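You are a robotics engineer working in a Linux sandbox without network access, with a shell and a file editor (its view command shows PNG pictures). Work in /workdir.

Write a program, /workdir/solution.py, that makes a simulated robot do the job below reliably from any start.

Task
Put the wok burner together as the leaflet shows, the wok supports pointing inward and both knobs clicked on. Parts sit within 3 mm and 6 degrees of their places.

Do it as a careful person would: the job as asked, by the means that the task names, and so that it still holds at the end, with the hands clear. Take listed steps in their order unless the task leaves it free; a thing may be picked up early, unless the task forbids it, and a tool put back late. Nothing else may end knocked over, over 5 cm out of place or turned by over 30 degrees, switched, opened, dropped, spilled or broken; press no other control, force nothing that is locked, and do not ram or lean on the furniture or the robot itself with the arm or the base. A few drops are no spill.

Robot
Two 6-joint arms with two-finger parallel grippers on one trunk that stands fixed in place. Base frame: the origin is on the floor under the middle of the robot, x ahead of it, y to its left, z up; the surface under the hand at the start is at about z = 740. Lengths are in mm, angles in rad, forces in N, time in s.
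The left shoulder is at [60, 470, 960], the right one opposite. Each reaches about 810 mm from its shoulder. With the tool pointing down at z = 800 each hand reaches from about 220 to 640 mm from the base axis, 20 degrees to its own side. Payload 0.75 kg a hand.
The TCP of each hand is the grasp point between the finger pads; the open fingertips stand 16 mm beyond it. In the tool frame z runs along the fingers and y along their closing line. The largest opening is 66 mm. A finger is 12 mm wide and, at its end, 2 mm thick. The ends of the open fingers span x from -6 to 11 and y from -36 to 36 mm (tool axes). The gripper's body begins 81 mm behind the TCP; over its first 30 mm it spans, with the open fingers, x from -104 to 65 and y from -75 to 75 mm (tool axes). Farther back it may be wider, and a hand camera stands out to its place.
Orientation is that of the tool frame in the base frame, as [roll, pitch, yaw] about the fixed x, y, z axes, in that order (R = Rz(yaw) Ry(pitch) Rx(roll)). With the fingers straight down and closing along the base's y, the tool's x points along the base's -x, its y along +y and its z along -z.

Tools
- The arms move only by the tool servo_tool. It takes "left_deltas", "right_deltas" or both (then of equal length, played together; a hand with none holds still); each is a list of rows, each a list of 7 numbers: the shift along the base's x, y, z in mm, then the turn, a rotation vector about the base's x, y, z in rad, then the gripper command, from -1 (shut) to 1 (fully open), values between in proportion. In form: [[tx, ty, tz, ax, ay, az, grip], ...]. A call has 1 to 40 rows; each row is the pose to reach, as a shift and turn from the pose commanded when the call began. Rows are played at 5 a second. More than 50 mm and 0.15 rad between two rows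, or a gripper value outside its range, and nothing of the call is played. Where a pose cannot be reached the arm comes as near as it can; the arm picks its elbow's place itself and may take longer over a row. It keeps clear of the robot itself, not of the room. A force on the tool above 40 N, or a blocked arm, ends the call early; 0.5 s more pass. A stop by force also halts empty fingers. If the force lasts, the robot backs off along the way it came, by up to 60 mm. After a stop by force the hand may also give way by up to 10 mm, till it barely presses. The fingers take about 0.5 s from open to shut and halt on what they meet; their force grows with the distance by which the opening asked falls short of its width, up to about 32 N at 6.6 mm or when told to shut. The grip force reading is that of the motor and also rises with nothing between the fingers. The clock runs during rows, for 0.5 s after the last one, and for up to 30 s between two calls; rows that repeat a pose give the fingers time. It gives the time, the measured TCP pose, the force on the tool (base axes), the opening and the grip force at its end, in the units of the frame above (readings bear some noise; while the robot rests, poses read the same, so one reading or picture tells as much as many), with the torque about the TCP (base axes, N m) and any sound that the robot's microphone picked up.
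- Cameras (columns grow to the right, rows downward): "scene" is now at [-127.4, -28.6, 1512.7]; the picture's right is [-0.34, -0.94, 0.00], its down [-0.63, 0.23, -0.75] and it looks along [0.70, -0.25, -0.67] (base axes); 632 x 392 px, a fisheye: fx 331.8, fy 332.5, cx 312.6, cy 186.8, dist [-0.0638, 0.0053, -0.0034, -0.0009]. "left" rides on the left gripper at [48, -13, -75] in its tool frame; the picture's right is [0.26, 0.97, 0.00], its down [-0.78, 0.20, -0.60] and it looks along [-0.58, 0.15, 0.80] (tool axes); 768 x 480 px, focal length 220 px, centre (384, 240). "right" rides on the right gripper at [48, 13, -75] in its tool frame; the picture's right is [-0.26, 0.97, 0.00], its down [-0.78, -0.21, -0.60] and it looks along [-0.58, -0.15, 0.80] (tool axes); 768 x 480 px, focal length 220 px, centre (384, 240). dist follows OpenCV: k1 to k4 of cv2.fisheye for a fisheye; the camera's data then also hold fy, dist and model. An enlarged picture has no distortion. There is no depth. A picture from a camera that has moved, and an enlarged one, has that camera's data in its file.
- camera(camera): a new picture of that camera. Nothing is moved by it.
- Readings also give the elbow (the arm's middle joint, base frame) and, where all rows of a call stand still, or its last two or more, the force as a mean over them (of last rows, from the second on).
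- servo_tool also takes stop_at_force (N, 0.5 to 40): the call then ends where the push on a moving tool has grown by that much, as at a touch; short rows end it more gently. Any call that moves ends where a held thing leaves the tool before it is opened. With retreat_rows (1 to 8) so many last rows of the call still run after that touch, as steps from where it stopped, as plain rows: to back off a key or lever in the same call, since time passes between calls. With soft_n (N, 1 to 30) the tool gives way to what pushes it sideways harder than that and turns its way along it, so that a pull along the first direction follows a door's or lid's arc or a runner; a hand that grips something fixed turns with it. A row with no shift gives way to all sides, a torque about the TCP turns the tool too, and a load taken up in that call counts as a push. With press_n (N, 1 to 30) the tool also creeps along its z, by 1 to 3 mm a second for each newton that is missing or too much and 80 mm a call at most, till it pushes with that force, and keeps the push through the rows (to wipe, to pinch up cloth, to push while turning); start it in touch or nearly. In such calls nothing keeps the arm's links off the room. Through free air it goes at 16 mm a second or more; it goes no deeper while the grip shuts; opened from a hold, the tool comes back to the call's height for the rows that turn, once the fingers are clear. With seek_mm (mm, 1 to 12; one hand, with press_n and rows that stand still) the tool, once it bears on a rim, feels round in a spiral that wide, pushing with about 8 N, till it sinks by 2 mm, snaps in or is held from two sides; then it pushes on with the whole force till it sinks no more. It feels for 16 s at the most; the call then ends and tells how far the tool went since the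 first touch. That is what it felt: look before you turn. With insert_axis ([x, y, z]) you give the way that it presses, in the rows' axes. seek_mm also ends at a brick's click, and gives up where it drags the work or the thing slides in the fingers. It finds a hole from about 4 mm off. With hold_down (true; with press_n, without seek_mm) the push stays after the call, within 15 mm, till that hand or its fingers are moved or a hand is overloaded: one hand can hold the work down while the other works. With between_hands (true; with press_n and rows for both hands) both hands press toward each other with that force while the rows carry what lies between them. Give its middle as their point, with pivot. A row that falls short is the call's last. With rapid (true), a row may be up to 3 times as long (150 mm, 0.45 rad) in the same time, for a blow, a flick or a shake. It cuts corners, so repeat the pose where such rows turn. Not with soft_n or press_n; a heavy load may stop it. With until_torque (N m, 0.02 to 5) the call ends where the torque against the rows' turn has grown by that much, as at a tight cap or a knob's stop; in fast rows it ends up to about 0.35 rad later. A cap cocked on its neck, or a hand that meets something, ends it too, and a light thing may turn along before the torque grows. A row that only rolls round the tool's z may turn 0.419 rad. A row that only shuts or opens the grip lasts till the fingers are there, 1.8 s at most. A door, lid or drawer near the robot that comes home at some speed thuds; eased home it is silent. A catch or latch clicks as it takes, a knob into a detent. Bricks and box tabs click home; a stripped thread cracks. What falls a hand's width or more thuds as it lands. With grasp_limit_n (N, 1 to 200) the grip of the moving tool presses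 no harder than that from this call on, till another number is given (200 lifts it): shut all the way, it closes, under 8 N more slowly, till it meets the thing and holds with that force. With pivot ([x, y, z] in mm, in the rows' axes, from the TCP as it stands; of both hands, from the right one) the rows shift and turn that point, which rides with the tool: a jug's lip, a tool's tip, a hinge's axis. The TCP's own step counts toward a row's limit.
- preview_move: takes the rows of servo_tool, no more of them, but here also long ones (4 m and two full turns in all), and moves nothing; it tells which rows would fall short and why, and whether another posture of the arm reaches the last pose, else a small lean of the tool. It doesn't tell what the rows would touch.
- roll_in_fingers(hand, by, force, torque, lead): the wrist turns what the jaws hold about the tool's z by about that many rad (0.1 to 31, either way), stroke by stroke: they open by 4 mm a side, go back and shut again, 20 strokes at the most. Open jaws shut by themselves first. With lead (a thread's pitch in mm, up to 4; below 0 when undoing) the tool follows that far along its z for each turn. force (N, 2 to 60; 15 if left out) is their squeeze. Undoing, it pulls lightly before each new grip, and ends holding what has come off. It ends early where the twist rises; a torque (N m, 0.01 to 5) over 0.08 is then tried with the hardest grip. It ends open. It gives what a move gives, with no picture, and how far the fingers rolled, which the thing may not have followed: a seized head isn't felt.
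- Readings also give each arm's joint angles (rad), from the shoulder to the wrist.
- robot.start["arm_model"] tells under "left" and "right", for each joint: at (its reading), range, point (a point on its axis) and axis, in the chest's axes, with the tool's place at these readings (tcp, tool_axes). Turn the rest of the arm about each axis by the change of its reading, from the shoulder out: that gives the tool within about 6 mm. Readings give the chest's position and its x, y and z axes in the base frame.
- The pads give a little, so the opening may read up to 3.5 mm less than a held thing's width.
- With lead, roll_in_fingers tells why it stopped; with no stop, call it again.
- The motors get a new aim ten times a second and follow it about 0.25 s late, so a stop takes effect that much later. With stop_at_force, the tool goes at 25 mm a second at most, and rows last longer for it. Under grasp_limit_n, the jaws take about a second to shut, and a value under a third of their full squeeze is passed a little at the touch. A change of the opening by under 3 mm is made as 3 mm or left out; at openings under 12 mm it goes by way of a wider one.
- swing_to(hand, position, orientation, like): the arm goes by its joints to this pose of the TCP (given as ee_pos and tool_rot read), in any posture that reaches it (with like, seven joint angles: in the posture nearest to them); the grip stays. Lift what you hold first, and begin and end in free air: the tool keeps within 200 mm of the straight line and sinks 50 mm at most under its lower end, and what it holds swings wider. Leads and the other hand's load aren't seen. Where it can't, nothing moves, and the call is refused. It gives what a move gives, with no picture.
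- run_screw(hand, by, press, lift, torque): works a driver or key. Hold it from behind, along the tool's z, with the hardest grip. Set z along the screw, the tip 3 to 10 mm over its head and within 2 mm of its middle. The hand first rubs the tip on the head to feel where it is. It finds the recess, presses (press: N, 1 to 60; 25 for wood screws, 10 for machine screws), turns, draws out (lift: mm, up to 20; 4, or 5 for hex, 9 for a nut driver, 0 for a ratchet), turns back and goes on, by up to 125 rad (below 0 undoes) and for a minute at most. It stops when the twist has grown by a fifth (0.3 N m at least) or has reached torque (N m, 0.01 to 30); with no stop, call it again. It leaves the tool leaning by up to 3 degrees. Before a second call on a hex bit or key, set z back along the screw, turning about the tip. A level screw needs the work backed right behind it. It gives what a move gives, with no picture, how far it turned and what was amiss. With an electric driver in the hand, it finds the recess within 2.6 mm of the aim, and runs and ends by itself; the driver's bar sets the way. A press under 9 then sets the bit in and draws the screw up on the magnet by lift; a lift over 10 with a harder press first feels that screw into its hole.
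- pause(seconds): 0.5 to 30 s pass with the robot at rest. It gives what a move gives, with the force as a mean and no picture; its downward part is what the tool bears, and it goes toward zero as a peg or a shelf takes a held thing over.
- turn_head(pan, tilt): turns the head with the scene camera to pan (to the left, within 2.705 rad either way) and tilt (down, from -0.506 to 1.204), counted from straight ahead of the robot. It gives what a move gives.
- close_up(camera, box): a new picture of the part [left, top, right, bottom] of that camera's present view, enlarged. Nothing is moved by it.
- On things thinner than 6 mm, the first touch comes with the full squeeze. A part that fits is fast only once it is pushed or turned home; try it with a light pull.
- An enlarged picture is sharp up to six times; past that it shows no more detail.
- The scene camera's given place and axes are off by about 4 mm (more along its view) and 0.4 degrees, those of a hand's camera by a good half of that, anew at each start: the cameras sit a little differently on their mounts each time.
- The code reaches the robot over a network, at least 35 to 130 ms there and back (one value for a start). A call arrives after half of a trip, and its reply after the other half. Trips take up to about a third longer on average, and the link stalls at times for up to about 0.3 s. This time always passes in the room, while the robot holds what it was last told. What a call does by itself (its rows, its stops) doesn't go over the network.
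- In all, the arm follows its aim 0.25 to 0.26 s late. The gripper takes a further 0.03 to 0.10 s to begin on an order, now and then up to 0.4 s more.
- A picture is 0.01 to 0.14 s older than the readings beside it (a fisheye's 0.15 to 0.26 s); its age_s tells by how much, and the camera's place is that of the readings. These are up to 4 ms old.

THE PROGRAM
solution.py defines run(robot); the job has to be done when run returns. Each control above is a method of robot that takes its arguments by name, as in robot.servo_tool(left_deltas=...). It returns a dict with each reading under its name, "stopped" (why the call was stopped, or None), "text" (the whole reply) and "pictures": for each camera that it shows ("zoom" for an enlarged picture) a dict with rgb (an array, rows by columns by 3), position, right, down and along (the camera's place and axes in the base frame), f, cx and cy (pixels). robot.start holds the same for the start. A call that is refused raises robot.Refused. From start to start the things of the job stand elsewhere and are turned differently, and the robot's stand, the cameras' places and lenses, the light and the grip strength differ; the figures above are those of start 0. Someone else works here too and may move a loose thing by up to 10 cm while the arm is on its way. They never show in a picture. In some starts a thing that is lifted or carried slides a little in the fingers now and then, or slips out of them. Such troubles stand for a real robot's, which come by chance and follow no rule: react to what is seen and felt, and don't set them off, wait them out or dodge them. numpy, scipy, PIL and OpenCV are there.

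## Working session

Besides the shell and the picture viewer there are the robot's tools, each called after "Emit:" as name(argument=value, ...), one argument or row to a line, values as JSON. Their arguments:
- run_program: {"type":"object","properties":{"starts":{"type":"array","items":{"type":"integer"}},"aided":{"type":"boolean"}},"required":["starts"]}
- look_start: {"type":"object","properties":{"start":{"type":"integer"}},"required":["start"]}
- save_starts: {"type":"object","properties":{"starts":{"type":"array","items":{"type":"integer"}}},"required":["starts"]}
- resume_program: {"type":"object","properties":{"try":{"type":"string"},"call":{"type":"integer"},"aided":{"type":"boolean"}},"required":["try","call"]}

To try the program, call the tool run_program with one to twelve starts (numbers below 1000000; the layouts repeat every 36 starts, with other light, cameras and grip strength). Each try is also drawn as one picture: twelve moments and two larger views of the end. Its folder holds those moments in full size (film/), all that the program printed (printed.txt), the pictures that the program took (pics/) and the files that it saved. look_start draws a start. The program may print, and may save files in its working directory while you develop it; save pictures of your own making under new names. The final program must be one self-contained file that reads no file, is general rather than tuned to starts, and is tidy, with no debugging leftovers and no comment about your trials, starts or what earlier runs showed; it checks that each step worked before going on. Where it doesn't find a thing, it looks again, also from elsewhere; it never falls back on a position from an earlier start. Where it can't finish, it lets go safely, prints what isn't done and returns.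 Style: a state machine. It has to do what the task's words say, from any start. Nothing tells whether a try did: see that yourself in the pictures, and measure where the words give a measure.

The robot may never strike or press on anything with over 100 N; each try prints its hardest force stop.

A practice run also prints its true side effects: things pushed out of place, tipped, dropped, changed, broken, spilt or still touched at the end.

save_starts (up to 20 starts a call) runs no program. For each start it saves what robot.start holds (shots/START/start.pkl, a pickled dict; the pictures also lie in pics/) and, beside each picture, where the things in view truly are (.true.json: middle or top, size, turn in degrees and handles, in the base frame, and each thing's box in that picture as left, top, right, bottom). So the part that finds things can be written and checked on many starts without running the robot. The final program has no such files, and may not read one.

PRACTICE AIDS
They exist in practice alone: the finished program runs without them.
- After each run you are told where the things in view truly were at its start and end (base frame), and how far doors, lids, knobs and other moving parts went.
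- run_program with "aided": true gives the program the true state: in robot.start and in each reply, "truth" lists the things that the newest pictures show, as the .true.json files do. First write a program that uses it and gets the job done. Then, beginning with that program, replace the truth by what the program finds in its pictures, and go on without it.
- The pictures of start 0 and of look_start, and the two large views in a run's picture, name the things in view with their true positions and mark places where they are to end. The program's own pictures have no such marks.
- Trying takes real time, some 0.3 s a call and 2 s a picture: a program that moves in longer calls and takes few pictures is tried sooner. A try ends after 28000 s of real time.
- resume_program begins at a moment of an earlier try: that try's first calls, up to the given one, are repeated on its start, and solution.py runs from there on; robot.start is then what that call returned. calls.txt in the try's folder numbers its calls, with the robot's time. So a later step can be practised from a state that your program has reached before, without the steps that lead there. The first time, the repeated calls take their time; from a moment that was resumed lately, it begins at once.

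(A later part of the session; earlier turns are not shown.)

View /workdir/v/m.png

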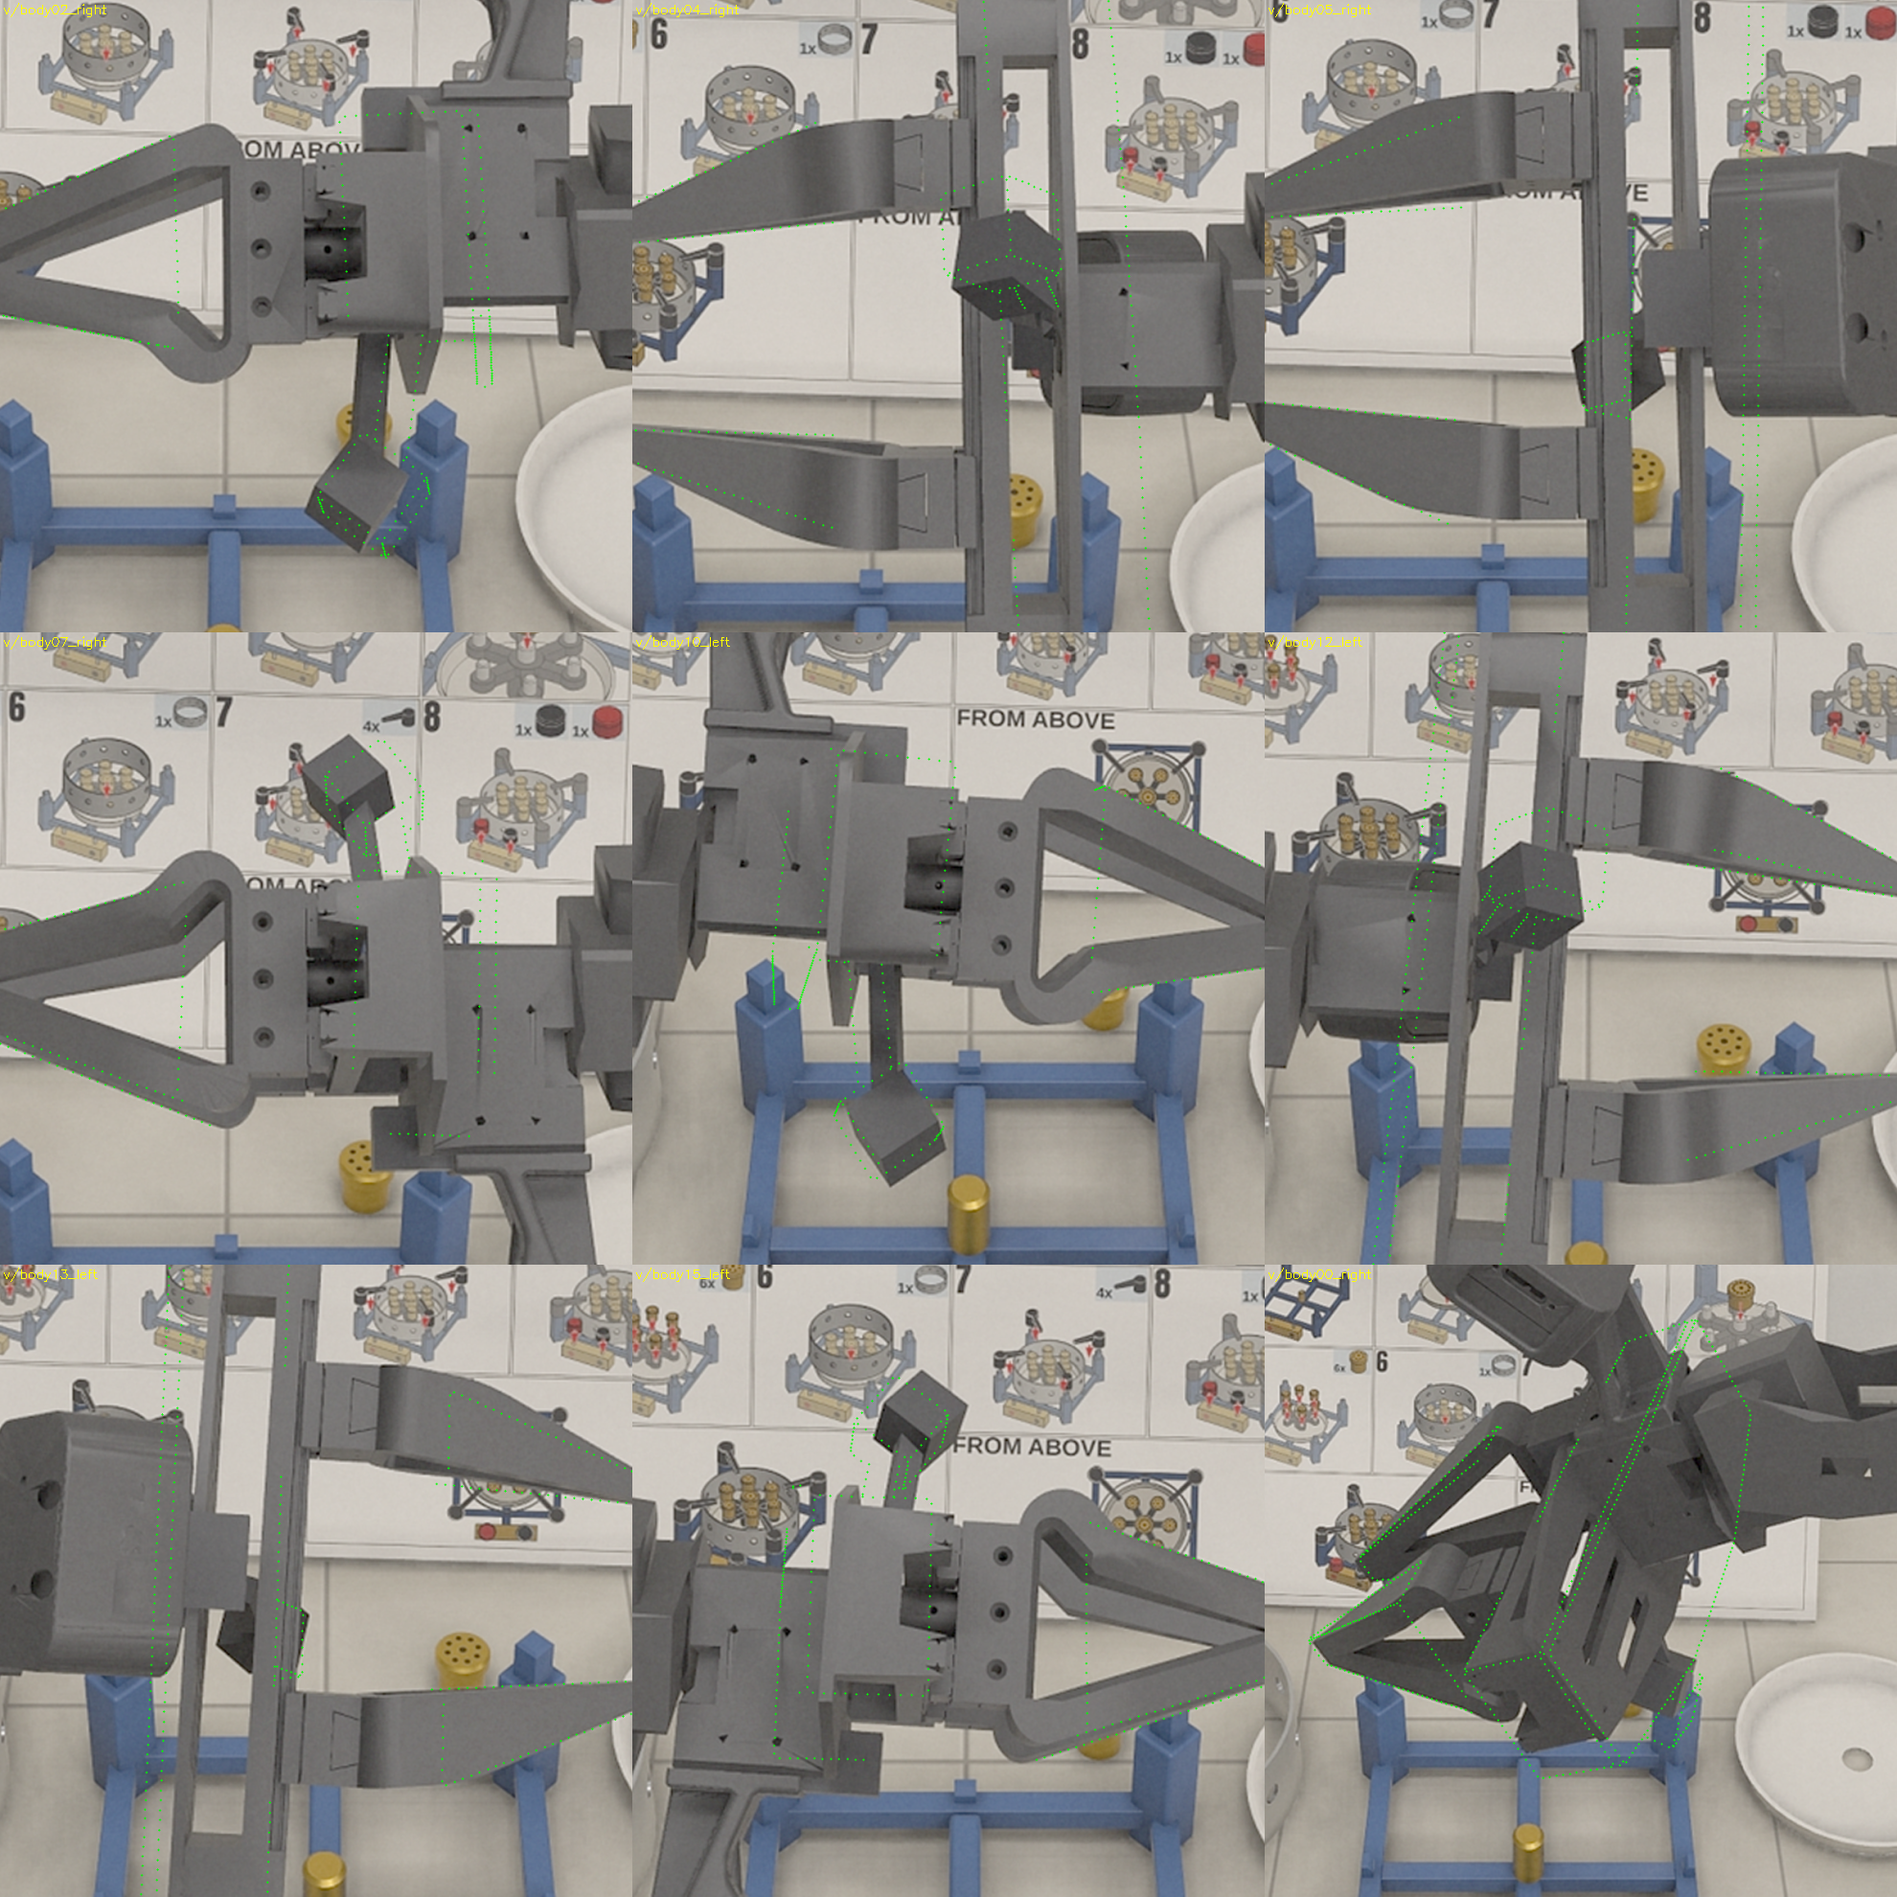

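```bash
cd /workdir && wc -l src/*.py && cat src/g_plan.py
```

```text
    85 src/a_geom.py
   122 src/b_shape.py
   260 src/c_vision.py
   182 src/d_parts.py
   292 src/e_arm.py
   141 src/f_eyes.py
   283 src/g_plan.py
   179 src/h_scene.py
   693 src/i_task.py
  2237 total


# ---------------------------------------------------------------- planning

HEADINGS = np.arange(72) * 5 * DEG
LEANS = np.arange(-20, 61, 5) * DEG
PINCH = np.array([2.5, 0.0, 7.0])       # about where the pads touch a part, in tool axes
HOVER = 45.0                            # how high above a grip the hand first looks
TABLE_EDGE = -208.0                     # seen from the frame


def gripper_points(opening):
    """Points on the skin of the fingers, the gripper's body and the camera, and on its line of sight, in tool axes."""
    points = [(-0.55 * z, 0, z) for z in (-24, -34, -45, -56)]
    for z in (16, 11, 6, 0, -7, -15, -24, -34, -45, -56, -68):
        share = min((16 - z) / 61, 1.0)
        back, front, thick = -2 - 20 * share - 4 * (z < -50), 9.5 + 13 * share + 9 * (z < -40), 2 + 22 * share
        points += [(x, side * (opening / 2 + y), z) for side in (-1, 1) for y in (0, thick / 2, thick)
                   for x in np.linspace(back, front, 3)]
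    points += [(x, y, -78) for x in (-18, 0, 18) for y in np.linspace(-75, 75, 11)]
    points += [(x, y, z) for x, z in ((35, -68), (53, -68), (60, -78), (66, -95), (66, -125))
               for y in np.linspace(-36, 36, 5)]
    points += [(x, y, -90) for x in np.linspace(-104, -30, 6) for y in np.linspace(-40, 40, 5)]
    points += [(x, y, z) for x, y in ((-112, -40), (-112, 40), (0, -75), (0, 75)) for z in (-115, -150)]
    points += [(x, y, z) for x in (-45, 45) for y in (-45, 45) for z in (-190, -240)]
    return np.array(points)


class Relief:
    """The heights of the table and of what stands on it."""

    def __init__(self, things, cell=2.0, corner=(60, -800), size=(940, 1500), margins=(2, 6, 10)):
        self.cell, self.corner = cell, np.array(corner, float)
        heights = np.full((int(size[0] / cell), int(size[1] / cell)), TABLE, np.float32)
        for thing in things:
            reach = max(thing.kind.radius, thing.kind.height) + 10
            low, high = self.cells(thing.pose[:2, 3] + [[-reach], [reach]], heights.shape)
            patch = heights[low[0]:high[0], low[1]:high[1]]
            patch[:] = np.maximum(patch, self.tops(thing, tuple(low), tuple(high)))
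        discs = [cv2.getStructuringElement(cv2.MORPH_ELLIPSE, (2 * int(m / cell) + 1,) * 2) for m in margins]
        self.layers = [cv2.dilate(heights, disc) for disc in discs]

    def cells(self, places, shape):
        return np.clip(np.rint((places - self.corner) / self.cell).astype(int), 0, np.array(shape) - 1)

    def tops(self, thing, low, high):
        key = thing.pose.tobytes(), self.cell, low, high
        if thing.drawn[0] != key:
            xy = np.moveaxis(np.mgrid[low[0]:high[0], low[1]:high[1]], 0, -1) * self.cell + self.corner
            eye, back = thing.pose[:3, 3] + UP * 1e5, inv(thing.pose)
            feet = np.c_[xy.reshape(-1, 2), np.full(xy.size // 2, TABLE)]
            hits = np.minimum(thing.kind.shape.first_hit(apply(back, eye), apply(back, feet)), 1)
            thing.drawn = key, (eye[2] + hits * (TABLE - eye[2])).reshape(xy.shape[:2])
        return thing.drawn[1]

    def headroom(self, points):
        """For each margin, how far the lowest of each row of points stays above everything."""
        i, j = np.moveaxis(self.cells(points[..., :2], self.layers[0].shape), -1, 0)
        return [(points[..., 2] - layer[i, j]).min(-1) for layer in self.layers]


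def spread_points(poses, points):
    return points @ np.swapaxes(poses[..., :3, :3], -1, -2) + poses[..., None, :3, 3]


@functools.lru_cache(maxsize=None)
def grasps(kind):
    """Tool poses in the part's frame and their costs: a row for each lean, hold and side, a column for each heading."""
    rows, costs = [], []
    for (height, pad), side, lean in itertools.product(kind.holds, (-1, 1) if kind.wall else (0,), LEANS):
        G = np.tile(np.eye(4), (len(HEADINGS), 1, 1))
        G[:, :3, :3] = tool_turn(HEADINGS, lean, -side * kind.slant)
        G[:, :3, 3] = spin(HEADINGS, 2)[..., 1] * side * kind.wall + UP * height - G[:, :3, :3] @ [PINCH[0], 0, pad]
        rows.append(G)
        costs.append(((lean - 10 * DEG) / (28 * DEG)) ** 2 + 0.8 * (pad > kind.holds[0][1]))
    G, cost = np.array(rows), np.tile(np.array(costs)[:, None], len(HEADINGS))
    if kind.turns:
        own = Relief([Thing(kind, upright(0, 0, TABLE))], 0.5, (-100, -100), (200, 200), (0.5, 3))
        touch, near = own.headroom(spread_points(G, gripper_points(kind.width + 5)) + UP * TABLE)
        cost = np.where(touch > 0.5, cost + 0.9 * (near < 0.5), np.inf)
    return G, cost


def platform_cost(arm, poses, points):
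    """The robot keeps clear of its platform by where it reads its gripper to be, and bearing down takes that lower."""
    x, _, z = np.moveaxis(spread_points(arm.chain.forward(arm.solve(poses)), points[points[:, 2] < -60]), -1, 0)
    gap = np.hypot(np.maximum(x - PLATFORM_FRONT, 0), np.maximum(z - 10 - TABLE - PLATFORM_TOP, 0)).min(-1)
    return np.where(gap > 4, 6 * ramp(gap, 22, 8) ** 2, np.inf)


def toil(arm, poses, relief, opening):
    """The cost of having the tool at each pose, and of getting there from above."""
    cost, points = np.maximum(arm.strain(poses), arm.strain(shifted(poses, UP * 50))), gripper_points(opening)
    fine = np.isfinite(cost)
    body = points[:, 2] < -60             # it is given the wider margins
    rooms = [np.array(relief.headroom(spread_points(poses[fine], points[some]))) for some in (~body, body)]
    touch, near, wide = np.minimum(rooms[0], rooms[1][[1, 2, 2]])
    cost[fine] += np.where(touch > 2, 1.5 * (near < 2) + 0.5 * (wide < 2), np.inf)
    close = np.isfinite(cost) & (poses[..., 0, 3] < PLATFORM_FRONT + 250)
    cost[close] += platform_cost(arm, poses[close], points)
    return cost


def openings(kind):
    """How wide the fingers are to take the part, and to let it go."""
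    return (kind.width + 12,) * 2 if kind.wall else (kind.width + 20, kind.width + 7)


def taking_costs(arm, kind, T, relief):
    G, cost = grasps(kind)
    return cost + toil(arm, T @ G, relief, openings(kind)[0]) + arm.overload(T @ G, kind.weight)


def putting_costs(arm, kind, T, relief):
    """For each grasp, the least cost of putting the part at T in any turn that looks the same."""
    poses = T @ grasps(kind)[0]
    cost = toil(arm, poses, relief, openings(kind)[1]) + 0.25 * arm.overload(poses, kind.weight)
    if kind is RING:                      # a lean brings the camera down to its rim
        cost += 9 * ramp(np.arccos(-poses[..., 2, 2]), 18 * DEG, 42 * DEG) ** 2
    repeats = kind.turns or len(HEADINGS)
    return np.tile(cost.reshape(len(cost), repeats, -1).min(1), repeats)


@dataclasses.dataclass
class Plan:
    cost: float
    grasp: np.ndarray             # the tool's pose in the part's frame
    arm: Arm
    part: Thing
    seat: int = None              # where the part goes: onto this seat, or else
    spot: np.ndarray = None       # to this pose on the table, to be taken anew
    landing: np.ndarray = None    # the pose into which it tips from there, if it is being stood up


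def cheapest(kind, costs):
    index = np.unravel_index(costs.argmin(), costs.shape)
    return float(costs[index]), grasps(kind)[0][index]


def direct_plans(arms, part, seats, relief):
    kind, plans = part.kind, []
    for arm in arms:
        taking = taking_costs(arm, kind, part.pose, relief)
        for number, seat in seats.items():
            plans.append(Plan(*cheapest(kind, taking + putting_costs(arm, kind, seat, relief)), arm, part, number))
    return plans


def free_spots(frame, relief, room, inset):
    """Places on the table with so much room round them and so far from its edge, the nearest to the robot first."""
    spots = np.array([frame.pose @ pose((x, y, 0))
                      for x in np.arange(TABLE_EDGE + inset, 141, 20) for y in range(-420, 421, 20)])
    bare = cv2.distanceTransform((relief.layers[0] < TABLE + 0.5).astype(np.uint8), cv2.DIST_L2, 5) * relief.cell
    rooms = bare[tuple(relief.cells(spots[:, :2, 3], bare.shape).T)]
    return sorted(spots[rooms >= min(room, rooms.max() - 10)], key=lambda T: math.hypot(T[0, 3] - 250, T[1, 3]))


def some_of(items, count):
    """Up to count of the items: most of the first ones, and few of the last."""
    return [items[k] for k in np.unique((np.linspace(0, 1, count) ** 3 * len(items)).astype(int)) if k < len(items)]


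def crowding(kind, spot, relief):
    """For each heading of a part at a spot, the cost of its standing near other things."""
    poses = np.tile(spot, (len(HEADINGS), 1, 1))
    poses[:, :3, :3] = spot[:3, :3] @ spin(HEADINGS, 2)
    _, near, wide = relief.headroom(spread_points(poses, kind.shape.edges[::3, :3]))
    return np.where(near > -1, 2.0 * (wide < -1), np.inf)


def relay_plan(arms, part, seats, frame, relief):
    """The best way to set the part down where, and so turned that, a hand can then bring it to a seat."""
    kind, (G, own) = part.kind, grasps(part.kind)
    taking = [taking_costs(arm, kind, part.pose, relief) for arm in arms]
    seating = [own + np.min([putting_costs(arm, kind, S, relief) for S in seats.values()], 0) for arm in arms]
    best, foot = Plan(np.inf, G[0, 0], arms[0], part), kind.wall or 16
    spots = [(spot, crowding(kind, spot, relief)) for spot in free_spots(frame, relief, foot + 12, min(foot + 12, 60))]
    for spot, crowded in some_of([pair for pair in spots if np.isfinite(pair[1]).any()], 60):
        there = [taking_costs(arm, kind, spot, relief) - np.minimum(own, 99) for arm in arms]
        for k in np.flatnonzero(np.isfinite(crowded if kind.turns else crowded[:1])):
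            turned = [np.roll(cost, -k, axis=1) for cost in there]
            at_once = min((a + b).min() for a, b in zip(turned, seating))
            by_a_third_grip = [(a + own).min() + b.min() + 3 for a, b in zip(turned, seating)]
            for arm, a, b, by_other_hand in zip(arms, taking, turned, by_a_third_grip[::-1]):
                cost, grasp = cheapest(kind, a + (b if kind.turns else b.min(1, keepdims=True)))
                cost += crowded[k] + min(at_once, by_other_hand)
                if cost < best.cost:
                    best = Plan(cost, grasp, arm, part, spot=spot @ upright(0, 0, 0, HEADINGS[k]))
    return best


@functools.lru_cache(maxsize=None)
def odd_grasps(kind):
    """Fingertip grasps for a part that lies askew: a row for each heading and end, a column for each lean all round."""
    ends = (49,) if kind is HEAD else (kind.holds[-1][0] - 1, 9)
    G = np.tile(np.eye(4), (len(kind.axes) * len(ends), len(HEADINGS), 1, 1))
    for row, (heading, height) in zip(G, itertools.product(kind.axes, ends)):
        row[:, :3, :3] = tool_turn(heading * DEG, HEADINGS)
        row[:, :3, 3] = UP * height - row[:, :3, :3] @ [PINCH[0], 0, 10]
    x, y, z = np.moveaxis(spread_points(np.linalg.inv(G), kind.shape.edges[:, :3]), -1, 0)
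    share = np.minimum((16 - z) / 61, 1)
    beside = np.maximum(np.maximum(-1.5 - 19.7 * share - x, x - 8.4 - 13.6 * share), z - 16)
    swept = (np.abs(y) > kind.width / 2 + 1) & (np.abs(y) < openings(kind)[0] / 2 + 3 + 22 * share)
    room = np.where(swept | (z < -60), beside, 10).min(-1)
    beyond = np.abs(G[..., 2, 3] + 16 * G[..., 2, 2] - kind.height / 2) > kind.height / 2 - 4
    return G, np.where(room > 1, 3 * ramp(room, 5, 1) + 3 * beyond, np.inf)


def odd_costs(arm, kind, poses, relief):
    """For each pose of the part, the cost of each odd grasp. The fingers have to close level."""
    G, costs = odd_grasps(kind)[0], []
    for batch in np.array_split(poses, len(poses) // 24 + 1):
        tools = batch[:, None, None] @ G
        lean = np.arctan2(-tools[..., 2, 0], -tools[..., 2, 2])
        level = (np.abs(tools[..., 2, 1]) < 0.06) & (lean > -38 * DEG) & (lean < 57 * DEG)
        costs.append(np.full(level.shape, np.inf))
        costs[-1][level] = (toil(arm, tools[level], relief, openings(kind)[0]) + arm.overload(tools[level], kind.weight)
                            + ((lean[level] - 8 * DEG) / (30 * DEG)) ** 2)
    return np.concatenate(costs)


def righting_plan(arms, part, frame, relief):
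    """The first of at most three moves that stand a fallen part up. Each may leave it to tip the last bit by itself."""
    kind, (G, own) = part.kind, odd_grasps(part.kind)
    spots = some_of(free_spots(frame, relief, kind.radius + 40, 70), 16)
    places = np.array([spot @ upright(0, 0, 0, yaw) @ rest
                       for rest in kind.rests for spot in spots for yaw in HEADINGS[::4]])
    slacks = np.arange(-1, 2) if kind is HEAD else np.arange(-5, 6)
    there = [odd_costs(arm, kind, shifted(places, UP * 5), relief) for arm in arms]
    left = np.where(places[:, 2, 2] > 0.98, np.linalg.norm(places[:, :3, 3] - part.middle, axis=1) / 400, np.inf)
    for _ in range(3):
        putting = [cost + left[:, None, None] for cost in there]
        onward = [np.array([np.roll(cost.min(0), -k, 1) + own + 0.08 * k * k + 4 for k in slacks]) for cost in putting]
        left = np.min([left] + [(cost + after.min(0)).min((1, 2)) for cost, after in zip(there, onward)], 0)
    count = kind.turns or len(HEADINGS)
    spins = np.array([upright(0, 0, 0, k * 2 * math.pi / count) for k in range(count)])
    totals = np.array([odd_costs(arm, kind, part.pose @ spins, relief)[:, None] + after
                       for arm, after in zip(arms, onward)])
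    a, turn, slack, row, lean = np.unravel_index(totals.argmin(), totals.shape)
    last = (lean + slacks[slack]) % len(HEADINGS)
    landing, grasp = places[putting[a][:, row, last].argmin()], spins[turn] @ G[row, lean]
    spot = landing @ G[row, last] @ inv(grasp)
    return Plan(float(totals.min()), grasp, arms[a], part, None, shifted(spot, UP * (TABLE - kind.heights(spot)[0])),
                landing @ inv(spins[turn]))


def easiest_turn(arm, kind, T, grasp, relief, count):
    """Of count turns of the part at T, the one in which the hand best lets it go, and its cost."""
    options = np.array([T @ upright(0, 0, 0, k * 2 * math.pi / count) for k in range(count)])
    costs = toil(arm, options @ grasp, relief, openings(kind)[1])
    return options[costs.argmin()], float(costs.min())


def unloading_spot(arm, kind, grasp, meant, spots, relief):
    """The best pose on the table for a part that is held askew: upright, or so nearly that it rights itself."""
    here, opening, options = (arm.tool @ inv(grasp))[:3, 3], openings(kind)[1], []
    for share in (0.0, 0.5, 1.0):
        tilted = pose(turn=rot(rotvec(meant @ inv(grasp)) * share))
        foot, tips = kind.heights(tilted)[0], apply(tilted @ grasp, gripper_points(opening))[:, 2].min() - 3
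        places = np.array(spots)[:, None] @ pose(turn=spin(HEADINGS[::2], 2)) @ shifted(tilted, -UP * min(foot, tips))
        costs = toil(arm, places @ grasp, relief, opening) + np.linalg.norm(places[..., :3, 3] - here, axis=-1) / 200
        costs += (angle_between(tilted[:3, 2], UP) / (8 * DEG)) ** 2 + max(foot - tips, 0) / 2
        options.append((costs.min(), places[np.unravel_index(costs.argmin(), costs.shape)]))
    return min(options, key=lambda option: option[0])


def route(arm, goal, relief, points):
    """Joint positions that lead up, and others across and down to the goal, with the points (tool axes) kept clear."""
    start, best = arm.tool, None
    for height in TABLE + np.array([60, 100, 130, 160, 190, 220, 260, 300, 340]):
        up, down = (arm.line(T, shifted(T, UP * max(height - T[2, 3], 0))) for T in (start, goal))
        a, b = up[-1], down[-1]
        for tucked in (0.0, 0.25, 0.5):
            via = np.minimum((a + b) / 2 + tucked * np.array([0, -1, 1, 0, 0, 0]), arm.chain.limits[:, 1] - 0.1)
            shares = np.linspace(0, 1, int(np.abs(b - a).max() / 0.03) + 3)[:, None]
            path = np.vstack([a + (via - a) * shares, via + (b - via) * shares])
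            room = relief.headroom(spread_points(arm.tool_at(path), points))[2].min()
            if best is None or room > best[0] + 3:
                best = room, (up, [via] + down[::-1])
            if room > 14:
                return best[1]
    trace("route room", best[0])  # dev
    return best[1]
```

```bash
cd /workdir && cat src/a_geom.py src/b_shape.py src/e_arm.py
```

```text
"""Puts the wok burner together: drip pan, burner head, caps, wind ring, wok supports and knobs.

Every part has a small geometric model, whose contours are fitted to the pictures. The scene camera finds the frame
and the loose parts. The hands' cameras then guide each grip and each placing, and show how the arms' readings err.
The job itself is the state machine Builder, at the end of the file. Lengths are in mm and angles in rad."""

import collections
import contextlib
import dataclasses
import functools
import itertools
import math

import cv2
import numpy as np
from scipy.spatial import ConvexHull
from scipy.spatial.transform import Rotation

cv2.setNumThreads(1)

UP = np.array([0.0, 0.0, 1.0])
DEG = math.pi / 180


# ---------------------------------------------------------------- rigid motions

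def rot(vector):
    return cv2.Rodrigues(np.asarray(vector, float))[0]


def rotvec(matrix):
    return Rotation.from_matrix(matrix[:3, :3]).as_rotvec()


def pose(place=(0, 0, 0), turn=np.eye(3)):
    """A rigid motion, or one for each of many turns."""
    T = np.zeros(np.shape(turn)[:-2] + (4, 4))
    T[..., :3, :3], T[..., :3, 3], T[..., 3, 3] = turn, place, 1
    return T


def upright(x, y, z, yaw=0.0):
    return pose((x, y, z), rot(UP * yaw))


def inv(T):
    return pose(-T[:3, :3].T @ T[:3, 3], T[:3, :3].T)


def apply(T, points):
    return np.asarray(points, float) @ T[:3, :3].T + T[:3, 3]


def shifted(T, shift):
    T = T.copy()
    T[..., :3, 3] += shift
    return T


def twist(pivot, shift, turn):
    """The motion that turns about the pivot and then shifts."""
    R = rot(turn)
    return pose(pivot - R @ pivot + shift, R)


def norm(v):
    return float(np.linalg.norm(v))


def unit(v):
    v = np.asarray(v, float)
    return v / np.maximum(np.linalg.norm(v, axis=-1, keepdims=True), 1e-12)


def wrap(angle, period=2 * math.pi):
    return (angle + period / 2) % period - period / 2


def yaw_of(T):
    return math.atan2(T[1, 0] - T[0, 1], T[0, 0] + T[1, 1])


def angle_between(a, b):
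    return math.atan2(norm(np.cross(a, b)), float(np.dot(a, b)))


# ---------------------------------------------------------------- shapes

BLUE, BRASS, RED, BLACK, STEEL, WHITE, GREY = range(7)


class Shape:
    """A rigid body made of convex blocks and of bodies turned about upright axes."""

    def __init__(self, step=2.0, faint=False):
        self.step = step
        self.faint = faint                 # coloured like the table, so known by its edges alone
        self.edges = np.zeros((0, 13))     # point, tangent, the two face normals, paint
        self.cones = np.zeros((0, 7))      # x, y, r0, z0, r1, z1, paint
        self.planes = []                   # the faces of each block
        self.extent = 0.0                  # how far it reaches from its origin

    def _add_edges(self, points, tangents, first, second, paint):
        columns = [np.broadcast_to(c, points.shape) for c in (points, tangents, first, second)]
        self.edges = np.vstack([self.edges, np.c_[np.hstack(columns), np.full(len(points), paint)]])

    def block(self, corners, paint, drawn=True):
        corners = np.asarray(corners, float)
        hull = ConvexHull(corners)
        self.extent = max(self.extent, *np.linalg.norm(corners, axis=1))
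        self.planes.append(np.unique(hull.equations.round(5), axis=0))
        for i, neighbours in enumerate(hull.neighbors if drawn else ()):
            for k, j in enumerate(neighbours):
                first, second = hull.equations[[i, j], :3]
                if j > i and first @ second < 0.999:
                    a, b = corners[np.delete(hull.simplices[i], k)]
                    count = int(norm(b - a) / self.step)
                    along = (np.arange(count)[:, None] + 0.5) / max(count, 1)
                    self._add_edges(a + along * (b - a), unit(b - a), first, second, paint)
        return self

    def box(self, xs, ys, zs, paint, at=np.eye(4), bevel=0.0, drawn=True):
        corners = np.array(list(itertools.product(xs, ys, zs)), float)
        if bevel:
            inward = np.sign(corners.mean(0) - corners) * bevel
            corners = np.vstack([corners + inward * (1 - axis) for axis in np.eye(3)])
        return self.block(apply(at, corners), paint, drawn)

    def turned(self, profile, paint, x=0.0, y=0.0):
        """The profile lists (radius, height) upward along the outside."""
        profile = np.array(profile, float)
        self.extent = max(self.extent, *np.linalg.norm(profile, axis=1) + math.hypot(x, y))
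        run = unit(np.diff(profile, axis=0))
        normals = np.c_[run[:, 1], -run[:, 0]]
        for a, b in zip(profile, profile[1:]):
            self.cones = np.vstack([self.cones, [x, y, *a, *b, paint]])
        closed = np.allclose(profile[0], profile[-1])
        for i in range(0 if closed else 1, len(profile) - 1):
            radius, z = profile[i]
            count = int(np.clip(2 * math.pi * radius / self.step, 20, 180))
            angles = np.arange(count) * 2 * math.pi / count
            out = np.c_[np.cos(angles), np.sin(angles), np.zeros(count)]
            faces = [out * n[0] + UP * n[1] for n in (normals[i - 1], normals[i])]
            self._add_edges(out * radius + [x, y, z], np.cross(UP, out), *faces, paint)
        return self

    def outline(self, eye):
        """Points on the contours as seen from the eye, before any hiding.

        Gives points, tangents, outward directions, paints and which are silhouettes."""
        e = self.edges
        sight = unit(eye - e[:, :3])
        first, second = (sight * e[:, 6:9]).sum(1), (sight * e[:, 9:12]).sum(1)
        sharp = (e[:, 6:9] * e[:, 9:12]).sum(1) < 0.8
        rim = first * second < 0
        keep = rim | (sharp & (np.minimum(first, second) > 0.1))
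        rows = [np.c_[e[keep, :6], e[keep, 6:9] + e[keep, 9:12], e[keep, 12], rim[keep]]]
        for x, y, r0, z0, r1, z1, paint in self.cones:
            length = math.hypot(r1 - r0, z1 - z0)
            count = int(length / self.step)
            far = math.hypot(eye[0] - x, eye[1] - y)
            if z1 <= z0 or count == 0 or far < 1e-6:
                continue
            cosine = (r0 + (r1 - r0) * (eye[2] - z0) / (z1 - z0)) / far
            if abs(cosine) >= 1:
                continue
            along = (np.arange(count)[:, None] + 0.5) / count
            for side in (-1, 1):
                angle = math.atan2(eye[1] - y, eye[0] - x) + side * math.acos(cosine)
                out = np.array([math.cos(angle), math.sin(angle), 0.0])
                a, b = out * r0 + [x, y, z0], out * r1 + [x, y, z1]
                rest = np.r_[(b - a) / length, out, paint, 1]
                rows.append(np.c_[a + along * (b - a), np.tile(rest, (count, 1))])
        rows = np.vstack(rows)
        return rows[:, :3], rows[:, 3:6], rows[:, 6:9], rows[:, 9].astype(int), rows[:, 10] > 0

    def first_hit(self, eye, points):
        """How far each ray from the eye gets, as a share of the way to its point."""
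        ray = points - eye
        hit = np.full(len(points), np.inf)
        with np.errstate(divide="ignore", invalid="ignore"):
            for planes in self.planes:
                rate = ray @ planes[:, :3].T
                share = -(planes[:, :3] @ eye + planes[:, 3]) / rate
                enter = np.where(rate < 0, share, 0).max(1)
                leave = np.where(rate >= 0, share, np.inf).min(1)
                hit = np.where((enter < leave) & (enter > 0), np.minimum(hit, enter), hit)
            if len(self.cones):
                x, y, r0, z0, r1, z1, _ = self.cones.T
                dx, dy, dz = ray.T[:, :, None]
                ex, ey = eye[0] - x, eye[1] - y
                flat = z0 == z1
                slope = np.where(flat, 0, (r1 - r0) / (z1 - z0))
                at_eye = r0 + slope * (eye[2] - z0)
                a = dx * dx + dy * dy - (slope * dz) ** 2
                b = dx * ex + dy * ey - slope * dz * at_eye
                root = np.sqrt(b * b - a * (ex * ex + ey * ey - at_eye ** 2))
                for share in ((-b - root) / a, (-b + root) / a):
                    z = eye[2] + share * dz
                    ok = ~flat & (share > 0) & ((z - z0) * (z - z1) <= 0)
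                    hit = np.minimum(hit, np.where(ok, share, np.inf).min(1))
                share = (z0 - eye[2]) / dz
                radius = np.hypot(ex + share * dx, ey + share * dy)
                ok = flat & (share > 0) & ((radius - r0) * (radius - r1) <= 0)
                hit = np.minimum(hit, np.where(ok, share, np.inf).min(1))
        return hit



# ---------------------------------------------------------------- the arms

SIDES = ("left", "right")

# How far a joint trails its command (rad): by its own weight, by friction, and by friction under that weight.
SAG = np.array([0, 19.5, 7.0, 0, 0, 0]) * 1e-3
FRICTION = np.array([3.0, 8.0, 6.5, 2.5, 4.5, 3.0]) * 1e-3
DRAG = np.array([0, 10.0, 1.5, 0, 0, 0]) * 1e-3
STIFFNESS = np.array([40, 120, 250, 15, 37, 8]) * 1e3            # N mm per rad
UNSTRAINED = np.array([1, 0.3, 0.5, 1, 1, 1])                    # the share of the friction that may stay wound up
LEEWAY = np.array([150, 35, 100, 150, 120, 150]) * 1e-3          # rad to keep from the joints' limits

# How wrong the six joints (rad) and the arm's foot (mm) may be read, and how that drifts at rest and on the move.
MISREADING = np.array([0.015, 0.009, 0.009, 0.042, 0.032, 0.042, 8, 8, 3])
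CREEP = np.repeat([0.0005, 0.001, 0.35], 3)
DRIFT = np.repeat([0.002, 0.003, 0.7], 3)


def spin(angle, axis):
    """Rotation matrices about x, y or z (axis 0, 1 or 2) for an array of angles."""
    i, j = (axis + 1) % 3, (axis + 2) % 3
    R = np.zeros(np.shape(angle) + (3, 3))
    R[..., axis, axis] = 1
    R[..., i, i] = R[..., j, j] = np.cos(angle)
    R[..., j, i] = np.sin(angle)
    R[..., i, j] = -R[..., j, i]
    return R


def tool_turn(heading, lean, slant=0.0):
    """Fingers down, leaning toward the heading; the camera looks that way from behind them."""
    return spin(heading, 2) @ spin(slant, 0) @ spin(math.pi - np.asarray(lean), 1)


class Chain:
    """An arm's geometry. Joints: waist, shoulder, elbow, forearm roll, wrist bend, tool roll."""

    def __init__(self, start, side):
        model = start["arm_model"][side]
        points = np.array(model["point"]) + start["chest position"]
        upper = points[3] - points[1]
        self.shoulder = points[1]
        self.upper, self.fore = norm(upper), norm(points[5] - points[3])
        self.hand = norm(np.array(model["tcp"]) + start["chest position"] - points[5])
        self.crook = angle_between(upper, UP) - model["at"][1]
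        self.limits = np.array(model["range"])[[0, 1, 3, 4, 5, 6]]

    def _links(self, q):
        q = np.moveaxis(q, -1, 0)
        waist = spin(q[0], 2)
        elbow = self.shoulder + (waist @ spin(q[1] + self.crook, 1))[..., 2] * self.upper
        fore = waist @ spin(q[1] + q[2], 1)
        wrist = elbow + fore[..., 2] * self.fore
        rolled = fore @ spin(q[3], 2)
        R = rolled @ spin(q[4], 1) @ spin(q[5], 2)
        axes = UP, waist[..., 1], waist[..., 1], fore[..., 2], rolled[..., 1], R[..., 2]
        return pose(wrist + R[..., 2] * self.hand, R), axes, (self.shoulder, self.shoulder, elbow, wrist, wrist, wrist)

    def forward(self, q):
        return self._links(q)[0]

    def jacobian(self, q, point):
        """The shift of a point that rides with the tool, and its turn, for each joint."""
        axes, pivots = map(np.array, self._links(q)[1:])
        return np.vstack([np.cross(axes, point - pivots).T, axes.T])

    def load(self, q):
        """The share of the arm's own weight that bears on each joint."""
        _, shoulder, elbow, roll, bend, _ = np.moveaxis(q, -1, 0)
        upper, slope = np.sin(shoulder + self.crook), shoulder + elbow
        fore = np.sin(slope) * (1 + 0.25 * np.cos(bend)) + 0.25 * np.cos(slope) * np.sin(bend) * np.cos(roll)
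        return np.multiply.outer(upper, [0, 1, 0, 0, 0, 0]) + np.multiply.outer(fore, [0, 0.6, 1, 0, 0, 0])

    def inverse(self, T):
        """Joints for one pose or many, and the millimetres of reach that are left."""
        R = T[..., :3, :3]
        x, y, z = np.moveaxis(T[..., :3, 3] - R[..., 2] * self.hand - self.shoulder, -1, 0)
        wanted = np.sqrt(x * x + y * y + z * z)
        far = np.clip(wanted, 40, self.upper + self.fore - 2)
        rise = np.arctan2(np.hypot(x, y), z)
        upper = rise - np.arccos((far ** 2 + self.upper ** 2 - self.fore ** 2) / (2 * far * self.upper))
        fore = rise + np.arccos((far ** 2 + self.fore ** 2 - self.upper ** 2) / (2 * far * self.fore))
        waist, shoulder = np.arctan2(y, x), upper - self.crook
        W = np.swapaxes(spin(waist, 2) @ spin(fore, 1), -1, -2) @ R
        q = [waist, shoulder, fore - shoulder, np.arctan2(W[..., 1, 2], W[..., 0, 2]),
             np.arccos(np.clip(W[..., 2, 2], -1, 1)), np.arctan2(W[..., 2, 1], -W[..., 2, 0])]
        return np.stack(q, -1), self.upper + self.fore - wanted


class Blocked(Exception):
    """A move ended early, or far from its aim."""


class Arm:
    """Moves one arm by its joints, leading each by its lag, and keeps track of how its readings err."""

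    def __init__(self, robot, side):
        self.robot, self.side = robot, side
        self.chain = Chain(robot.start, side)
        self.heard = ""
        self.note(robot.start)
        self.command = self.joints
        self.opening = 66.0                           # as commanded
        self.way = np.zeros(6)                        # the sense in which each joint moved last
        self.burden = 0.0, np.zeros(3)                # the weight that it bears, and where (tool axes)
        self.trim = np.zeros(6)                       # lag beyond the usual, with this burden
        self.errors = np.zeros(6)                     # true minus read joint angles
        self.offset = np.zeros(3)                     # the same for the place of its foot
        self.doubt = np.diag(MISREADING ** 2)         # the covariance of both
        self.shunned = []                             # postures in which it was blocked
        self.home = pose((260, self.chain.shoulder[1] * 1.02, 1040), tool_turn(0, 10 * DEG))
        self.parked = False

    def note(self, reply):
        turn = Rotation.from_euler("xyz", reply[self.side + "_tool_rot"]).as_matrix()
        self.read = pose(reply[self.side + "_ee_pos"], turn)
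        self.gap = reply[self.side + "_finger_gap"]
        self.force = np.array(reply[self.side + "_force"])
        self.flipped = reply[self.side + "_joint angles"][5] < 0
        self.heard += reply["text"]

    @property
    def joints(self):
        return self.chain.inverse(self.read)[0]

    @property
    def tool(self):
        """Where the tool is believed to be."""
        return self.tool_at(self.joints)

    def tool_at(self, q):
        return shifted(self.chain.forward(q + self.errors), self.offset)

    def solve(self, T):
        return self.chain.inverse(shifted(T, -self.offset))[0] - self.errors

    def jacobian(self, point):
        """The shift of a point that rides with the tool, and its turn, for each joint and each shift of the foot."""
        return np.c_[self.chain.jacobian(self.joints + self.errors, point - self.offset), np.eye(6)[:, :3]]

    def strain(self, T):
        """A cost that grows near the end of the reach, a joint's limit or a straight wrist."""
        q, spare = self.chain.inverse(shifted(T, -self.offset))
        q -= self.errors
        room = (np.minimum(q - self.chain.limits[:, 0], self.chain.limits[:, 1] - q) / LEEWAY).min(-1)
        bend = q[..., 4]
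        cost = (3 * ramp(spare, 45, 10) ** 2 + 3 * ramp(bend, 0.65, 0.25) ** 2 + 3 * ramp(room, 3.3, 1) ** 2
                + 0.25 * q[..., 3] ** 2 + 0.12 * q[..., 5] ** 2)
        for posture in self.shunned:
            cost = cost + 5 * (np.abs(q - posture).max(-1) < 0.2)
        return np.where((spare > 5) & (bend > 0.25) & (room > 1) & (np.abs(q[..., 3]) < 1.9), cost, np.inf)

    def overload(self, T, weight):
        """A cost that grows as the shoulder nears the most that it can lift."""
        reach = np.linalg.norm(T[..., :2, 3] - self.chain.shoulder[:2], axis=-1)
        load = self.chain.load(self.chain.inverse(T)[0])[..., 1] + weight * reach / 3000
        return 12 * np.maximum((load - 1.72) / 0.18, 0) ** 3

    def bear(self, weight, point=np.zeros(3)):
        self.burden, self.trim = (weight, point), np.zeros(6)

    def lag(self, q, way):
        load, (weight, point) = self.chain.load(q), self.burden
        droop = self.chain.jacobian(q, apply(self.chain.forward(q), point))[2] * weight / STIFFNESS
        return way * (FRICTION + DRAG * np.abs(load)) - SAG * load + droop + self.trim

    def heed(self, reply):
        """Takes in the reply to a move."""
        self.note(reply)
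        trace_reply(self, reply)  # dev
        if "commanded pose is now the measured one" in reply["text"]:
            self.command, self.way = self.joints, np.zeros(6)
        if reply["stopped"] or "out of reach" in reply["text"]:
            raise Blocked(reply["stopped"] or "out of reach")

    def swing(self, T):
        """Swings through free air to a pose as read, after which the commanded pose is known."""
        angles = Rotation.from_matrix(T[:3, :3]).as_euler("xyz")
        q = self.chain.inverse(T)[0]
        reply = self.robot.swing_to(hand=self.side, position=T[:3, 3].tolist(), orientation=angles.tolist(),
                                    like=np.insert(q, 2, 0).tolist())
        self.command, self.way = q, np.zeros(6)
        self.heed(reply)

    def swing_home(self):
        self.swing(self.home)
        self.parked = True

    def retreat(self):
        """Rises clear of whatever has stopped it, and swings, after which it knows its command again."""
        self.shunned.append(self.joints)
        self.trim, self.doubt = np.zeros(6), self.doubt + np.diag((MISREADING / 3) ** 2)
        if self.flipped:
            return self.swing(self.home)
        with contextlib.suppress(Blocked):
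            self.glide(shifted(self.tool, UP * 60), 8.0)
        try:
            self.swing(self.chain.forward(self.joints - [0, 0.06, 0, 0, 0, 0]))
        except self.robot.Refused:
            self.swing(self.home)

    def rows_between(self, a, b):
        """Joint positions after a, up to b, no farther apart than two rows may be."""
        A, B = self.chain.forward(a), self.chain.forward(b)
        if norm(B[:3, 3] - A[:3, 3]) < 48 and norm(rotvec(B @ inv(A))) < 0.145:
            return [b]
        return self.rows_between(a, (a + b) / 2) + self.rows_between((a + b) / 2, b)

    def play(self, commands):
        """Plays joint commands, one a row."""
        grip = float(np.clip(self.opening / 33 - 1, -1, 1))
        path = [q for a, b in zip([self.command, *commands], commands) for q in self.rows_between(a, b)]
        self.parked = False
        while path:
            origin, rows = self.chain.forward(self.command), []
            while path and len(rows) < 40 and (not rows or norm(rows[-1][3:6]) < 2.4):
                self.command = path.pop(0)
                T = self.chain.forward(self.command)
                rows.append([*(T[:3, 3] - origin[:3, 3]).tolist(), *rotvec(T @ inv(origin)).tolist(), grip])
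            self.heed(self.robot.servo_tool(**{self.side + "_deltas": rows}))

    def track(self, aims):
        """Leads the joints through the aims, and tells by how much they fell short of the last."""
        start = reached = self.joints
        command, commands = self.command, []
        for aim in aims:
            moving = np.abs(aim - reached) > 0.0005
            self.way = np.where(moving, np.sign(aim - reached), self.way)
            reached = np.where(moving, aim, reached)
            command = np.where(reached != start, reached + self.lag(reached, self.way), command)
            commands.append(command)
        self.play(commands)
        log_move(self, start, reached, len(aims))  # dev
        return reached - self.joints

    def follow(self, corners, speed=40.0):
        """Goes through the given joint positions at about speed millimetres a row, easing off and in."""
        corners = [self.joints, *corners]
        dense = [corners[0]]
        for a, b in zip(corners, corners[1:]):
            count = int(np.abs(b - a).max() / 0.03) + 1
            dense += [a + (b - a) * (k + 1) / count for k in range(count)]
        poses = self.chain.forward(np.array(dense))
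        steps = [max(norm(B[:3, 3] - A[:3, 3]), 330 * norm(rotvec(B @ inv(A))), 130 * np.abs(b - a).max())
                 for A, B, a, b in zip(poses, poses[1:], dense, dense[1:])]
        length = np.cumsum([0, *steps])
        for count in itertools.count(1):
            paces = np.minimum(1, 0.3 * np.minimum(np.arange(count, 0, -1), np.arange(1, count + 1)))
            if paces.sum() * speed >= length[-1]:
                break
        marks = np.cumsum(paces) / paces.sum() * length[-1]
        self.track(np.array([np.interp(marks, length, column) for column in np.array(dense).T]).T)
        if norm(self.read[:3, 3] - poses[-1][:3, 3]) > 20 or self.flipped:
            raise Blocked("fell short")

    def line(self, start, end):
        """Joint positions along a straight move of the tool. Where the wrist would straighten, it stays as it is."""
        turn, shift = rotvec(end @ inv(start)), end[:3, 3] - start[:3, 3]
        count = int(max(norm(shift) / 8, norm(turn) / 0.04)) + 1
        path, stiff = [self.solve(start)], False
        for share in (np.arange(count) + 1) / count:
            q = self.solve(twist(start[:3, 3], shift * share, turn * share) @ start)
            stiff = stiff or q[4] < min(0.2, path[-1][4])
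            path.append(np.clip(np.r_[q[:3], path[-1][3:]] if stiff else q, *(self.chain.limits + [0.02, -0.02]).T))
        return path

    def glide(self, goal, speed=10.0):
        self.follow(self.line(self.tool, goal), speed)

    def nudge(self, goal, pace=2.0, free=False):
        """A short, slow move. One through free air also shows how much the joints lag."""
        start, aim = self.joints, self.solve(goal)
        count = int(norm(goal[:3, 3] - self.tool[:3, 3]) / pace) + 1
        short = self.track([start + (aim - start) * (k + 1) / count for k in range(count)])
        if free:
            self.trim = np.clip(self.trim + 0.3 * np.clip(short, -0.012, 0.012), -0.008, 0.008)

    def push(self, force, point, rows=4):
        """Adds a force (N, base axes) at a point to what the tool exerts."""
        step = self.jacobian(point)[:3, :6].T @ force / STIFFNESS
        self.play([self.command + step * (k + 1) / rows for k in range(rows)])

    def ease(self):
        """Takes any push off the tool, without moving it."""
        q = self.joints
        self.play([np.clip(self.command, q + self.lag(q, -UNSTRAINED), q + self.lag(q, UNSTRAINED))])

    def fingers(self, opening, rows=3):
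        self.opening = opening
        self.play([self.command] * rows)
```

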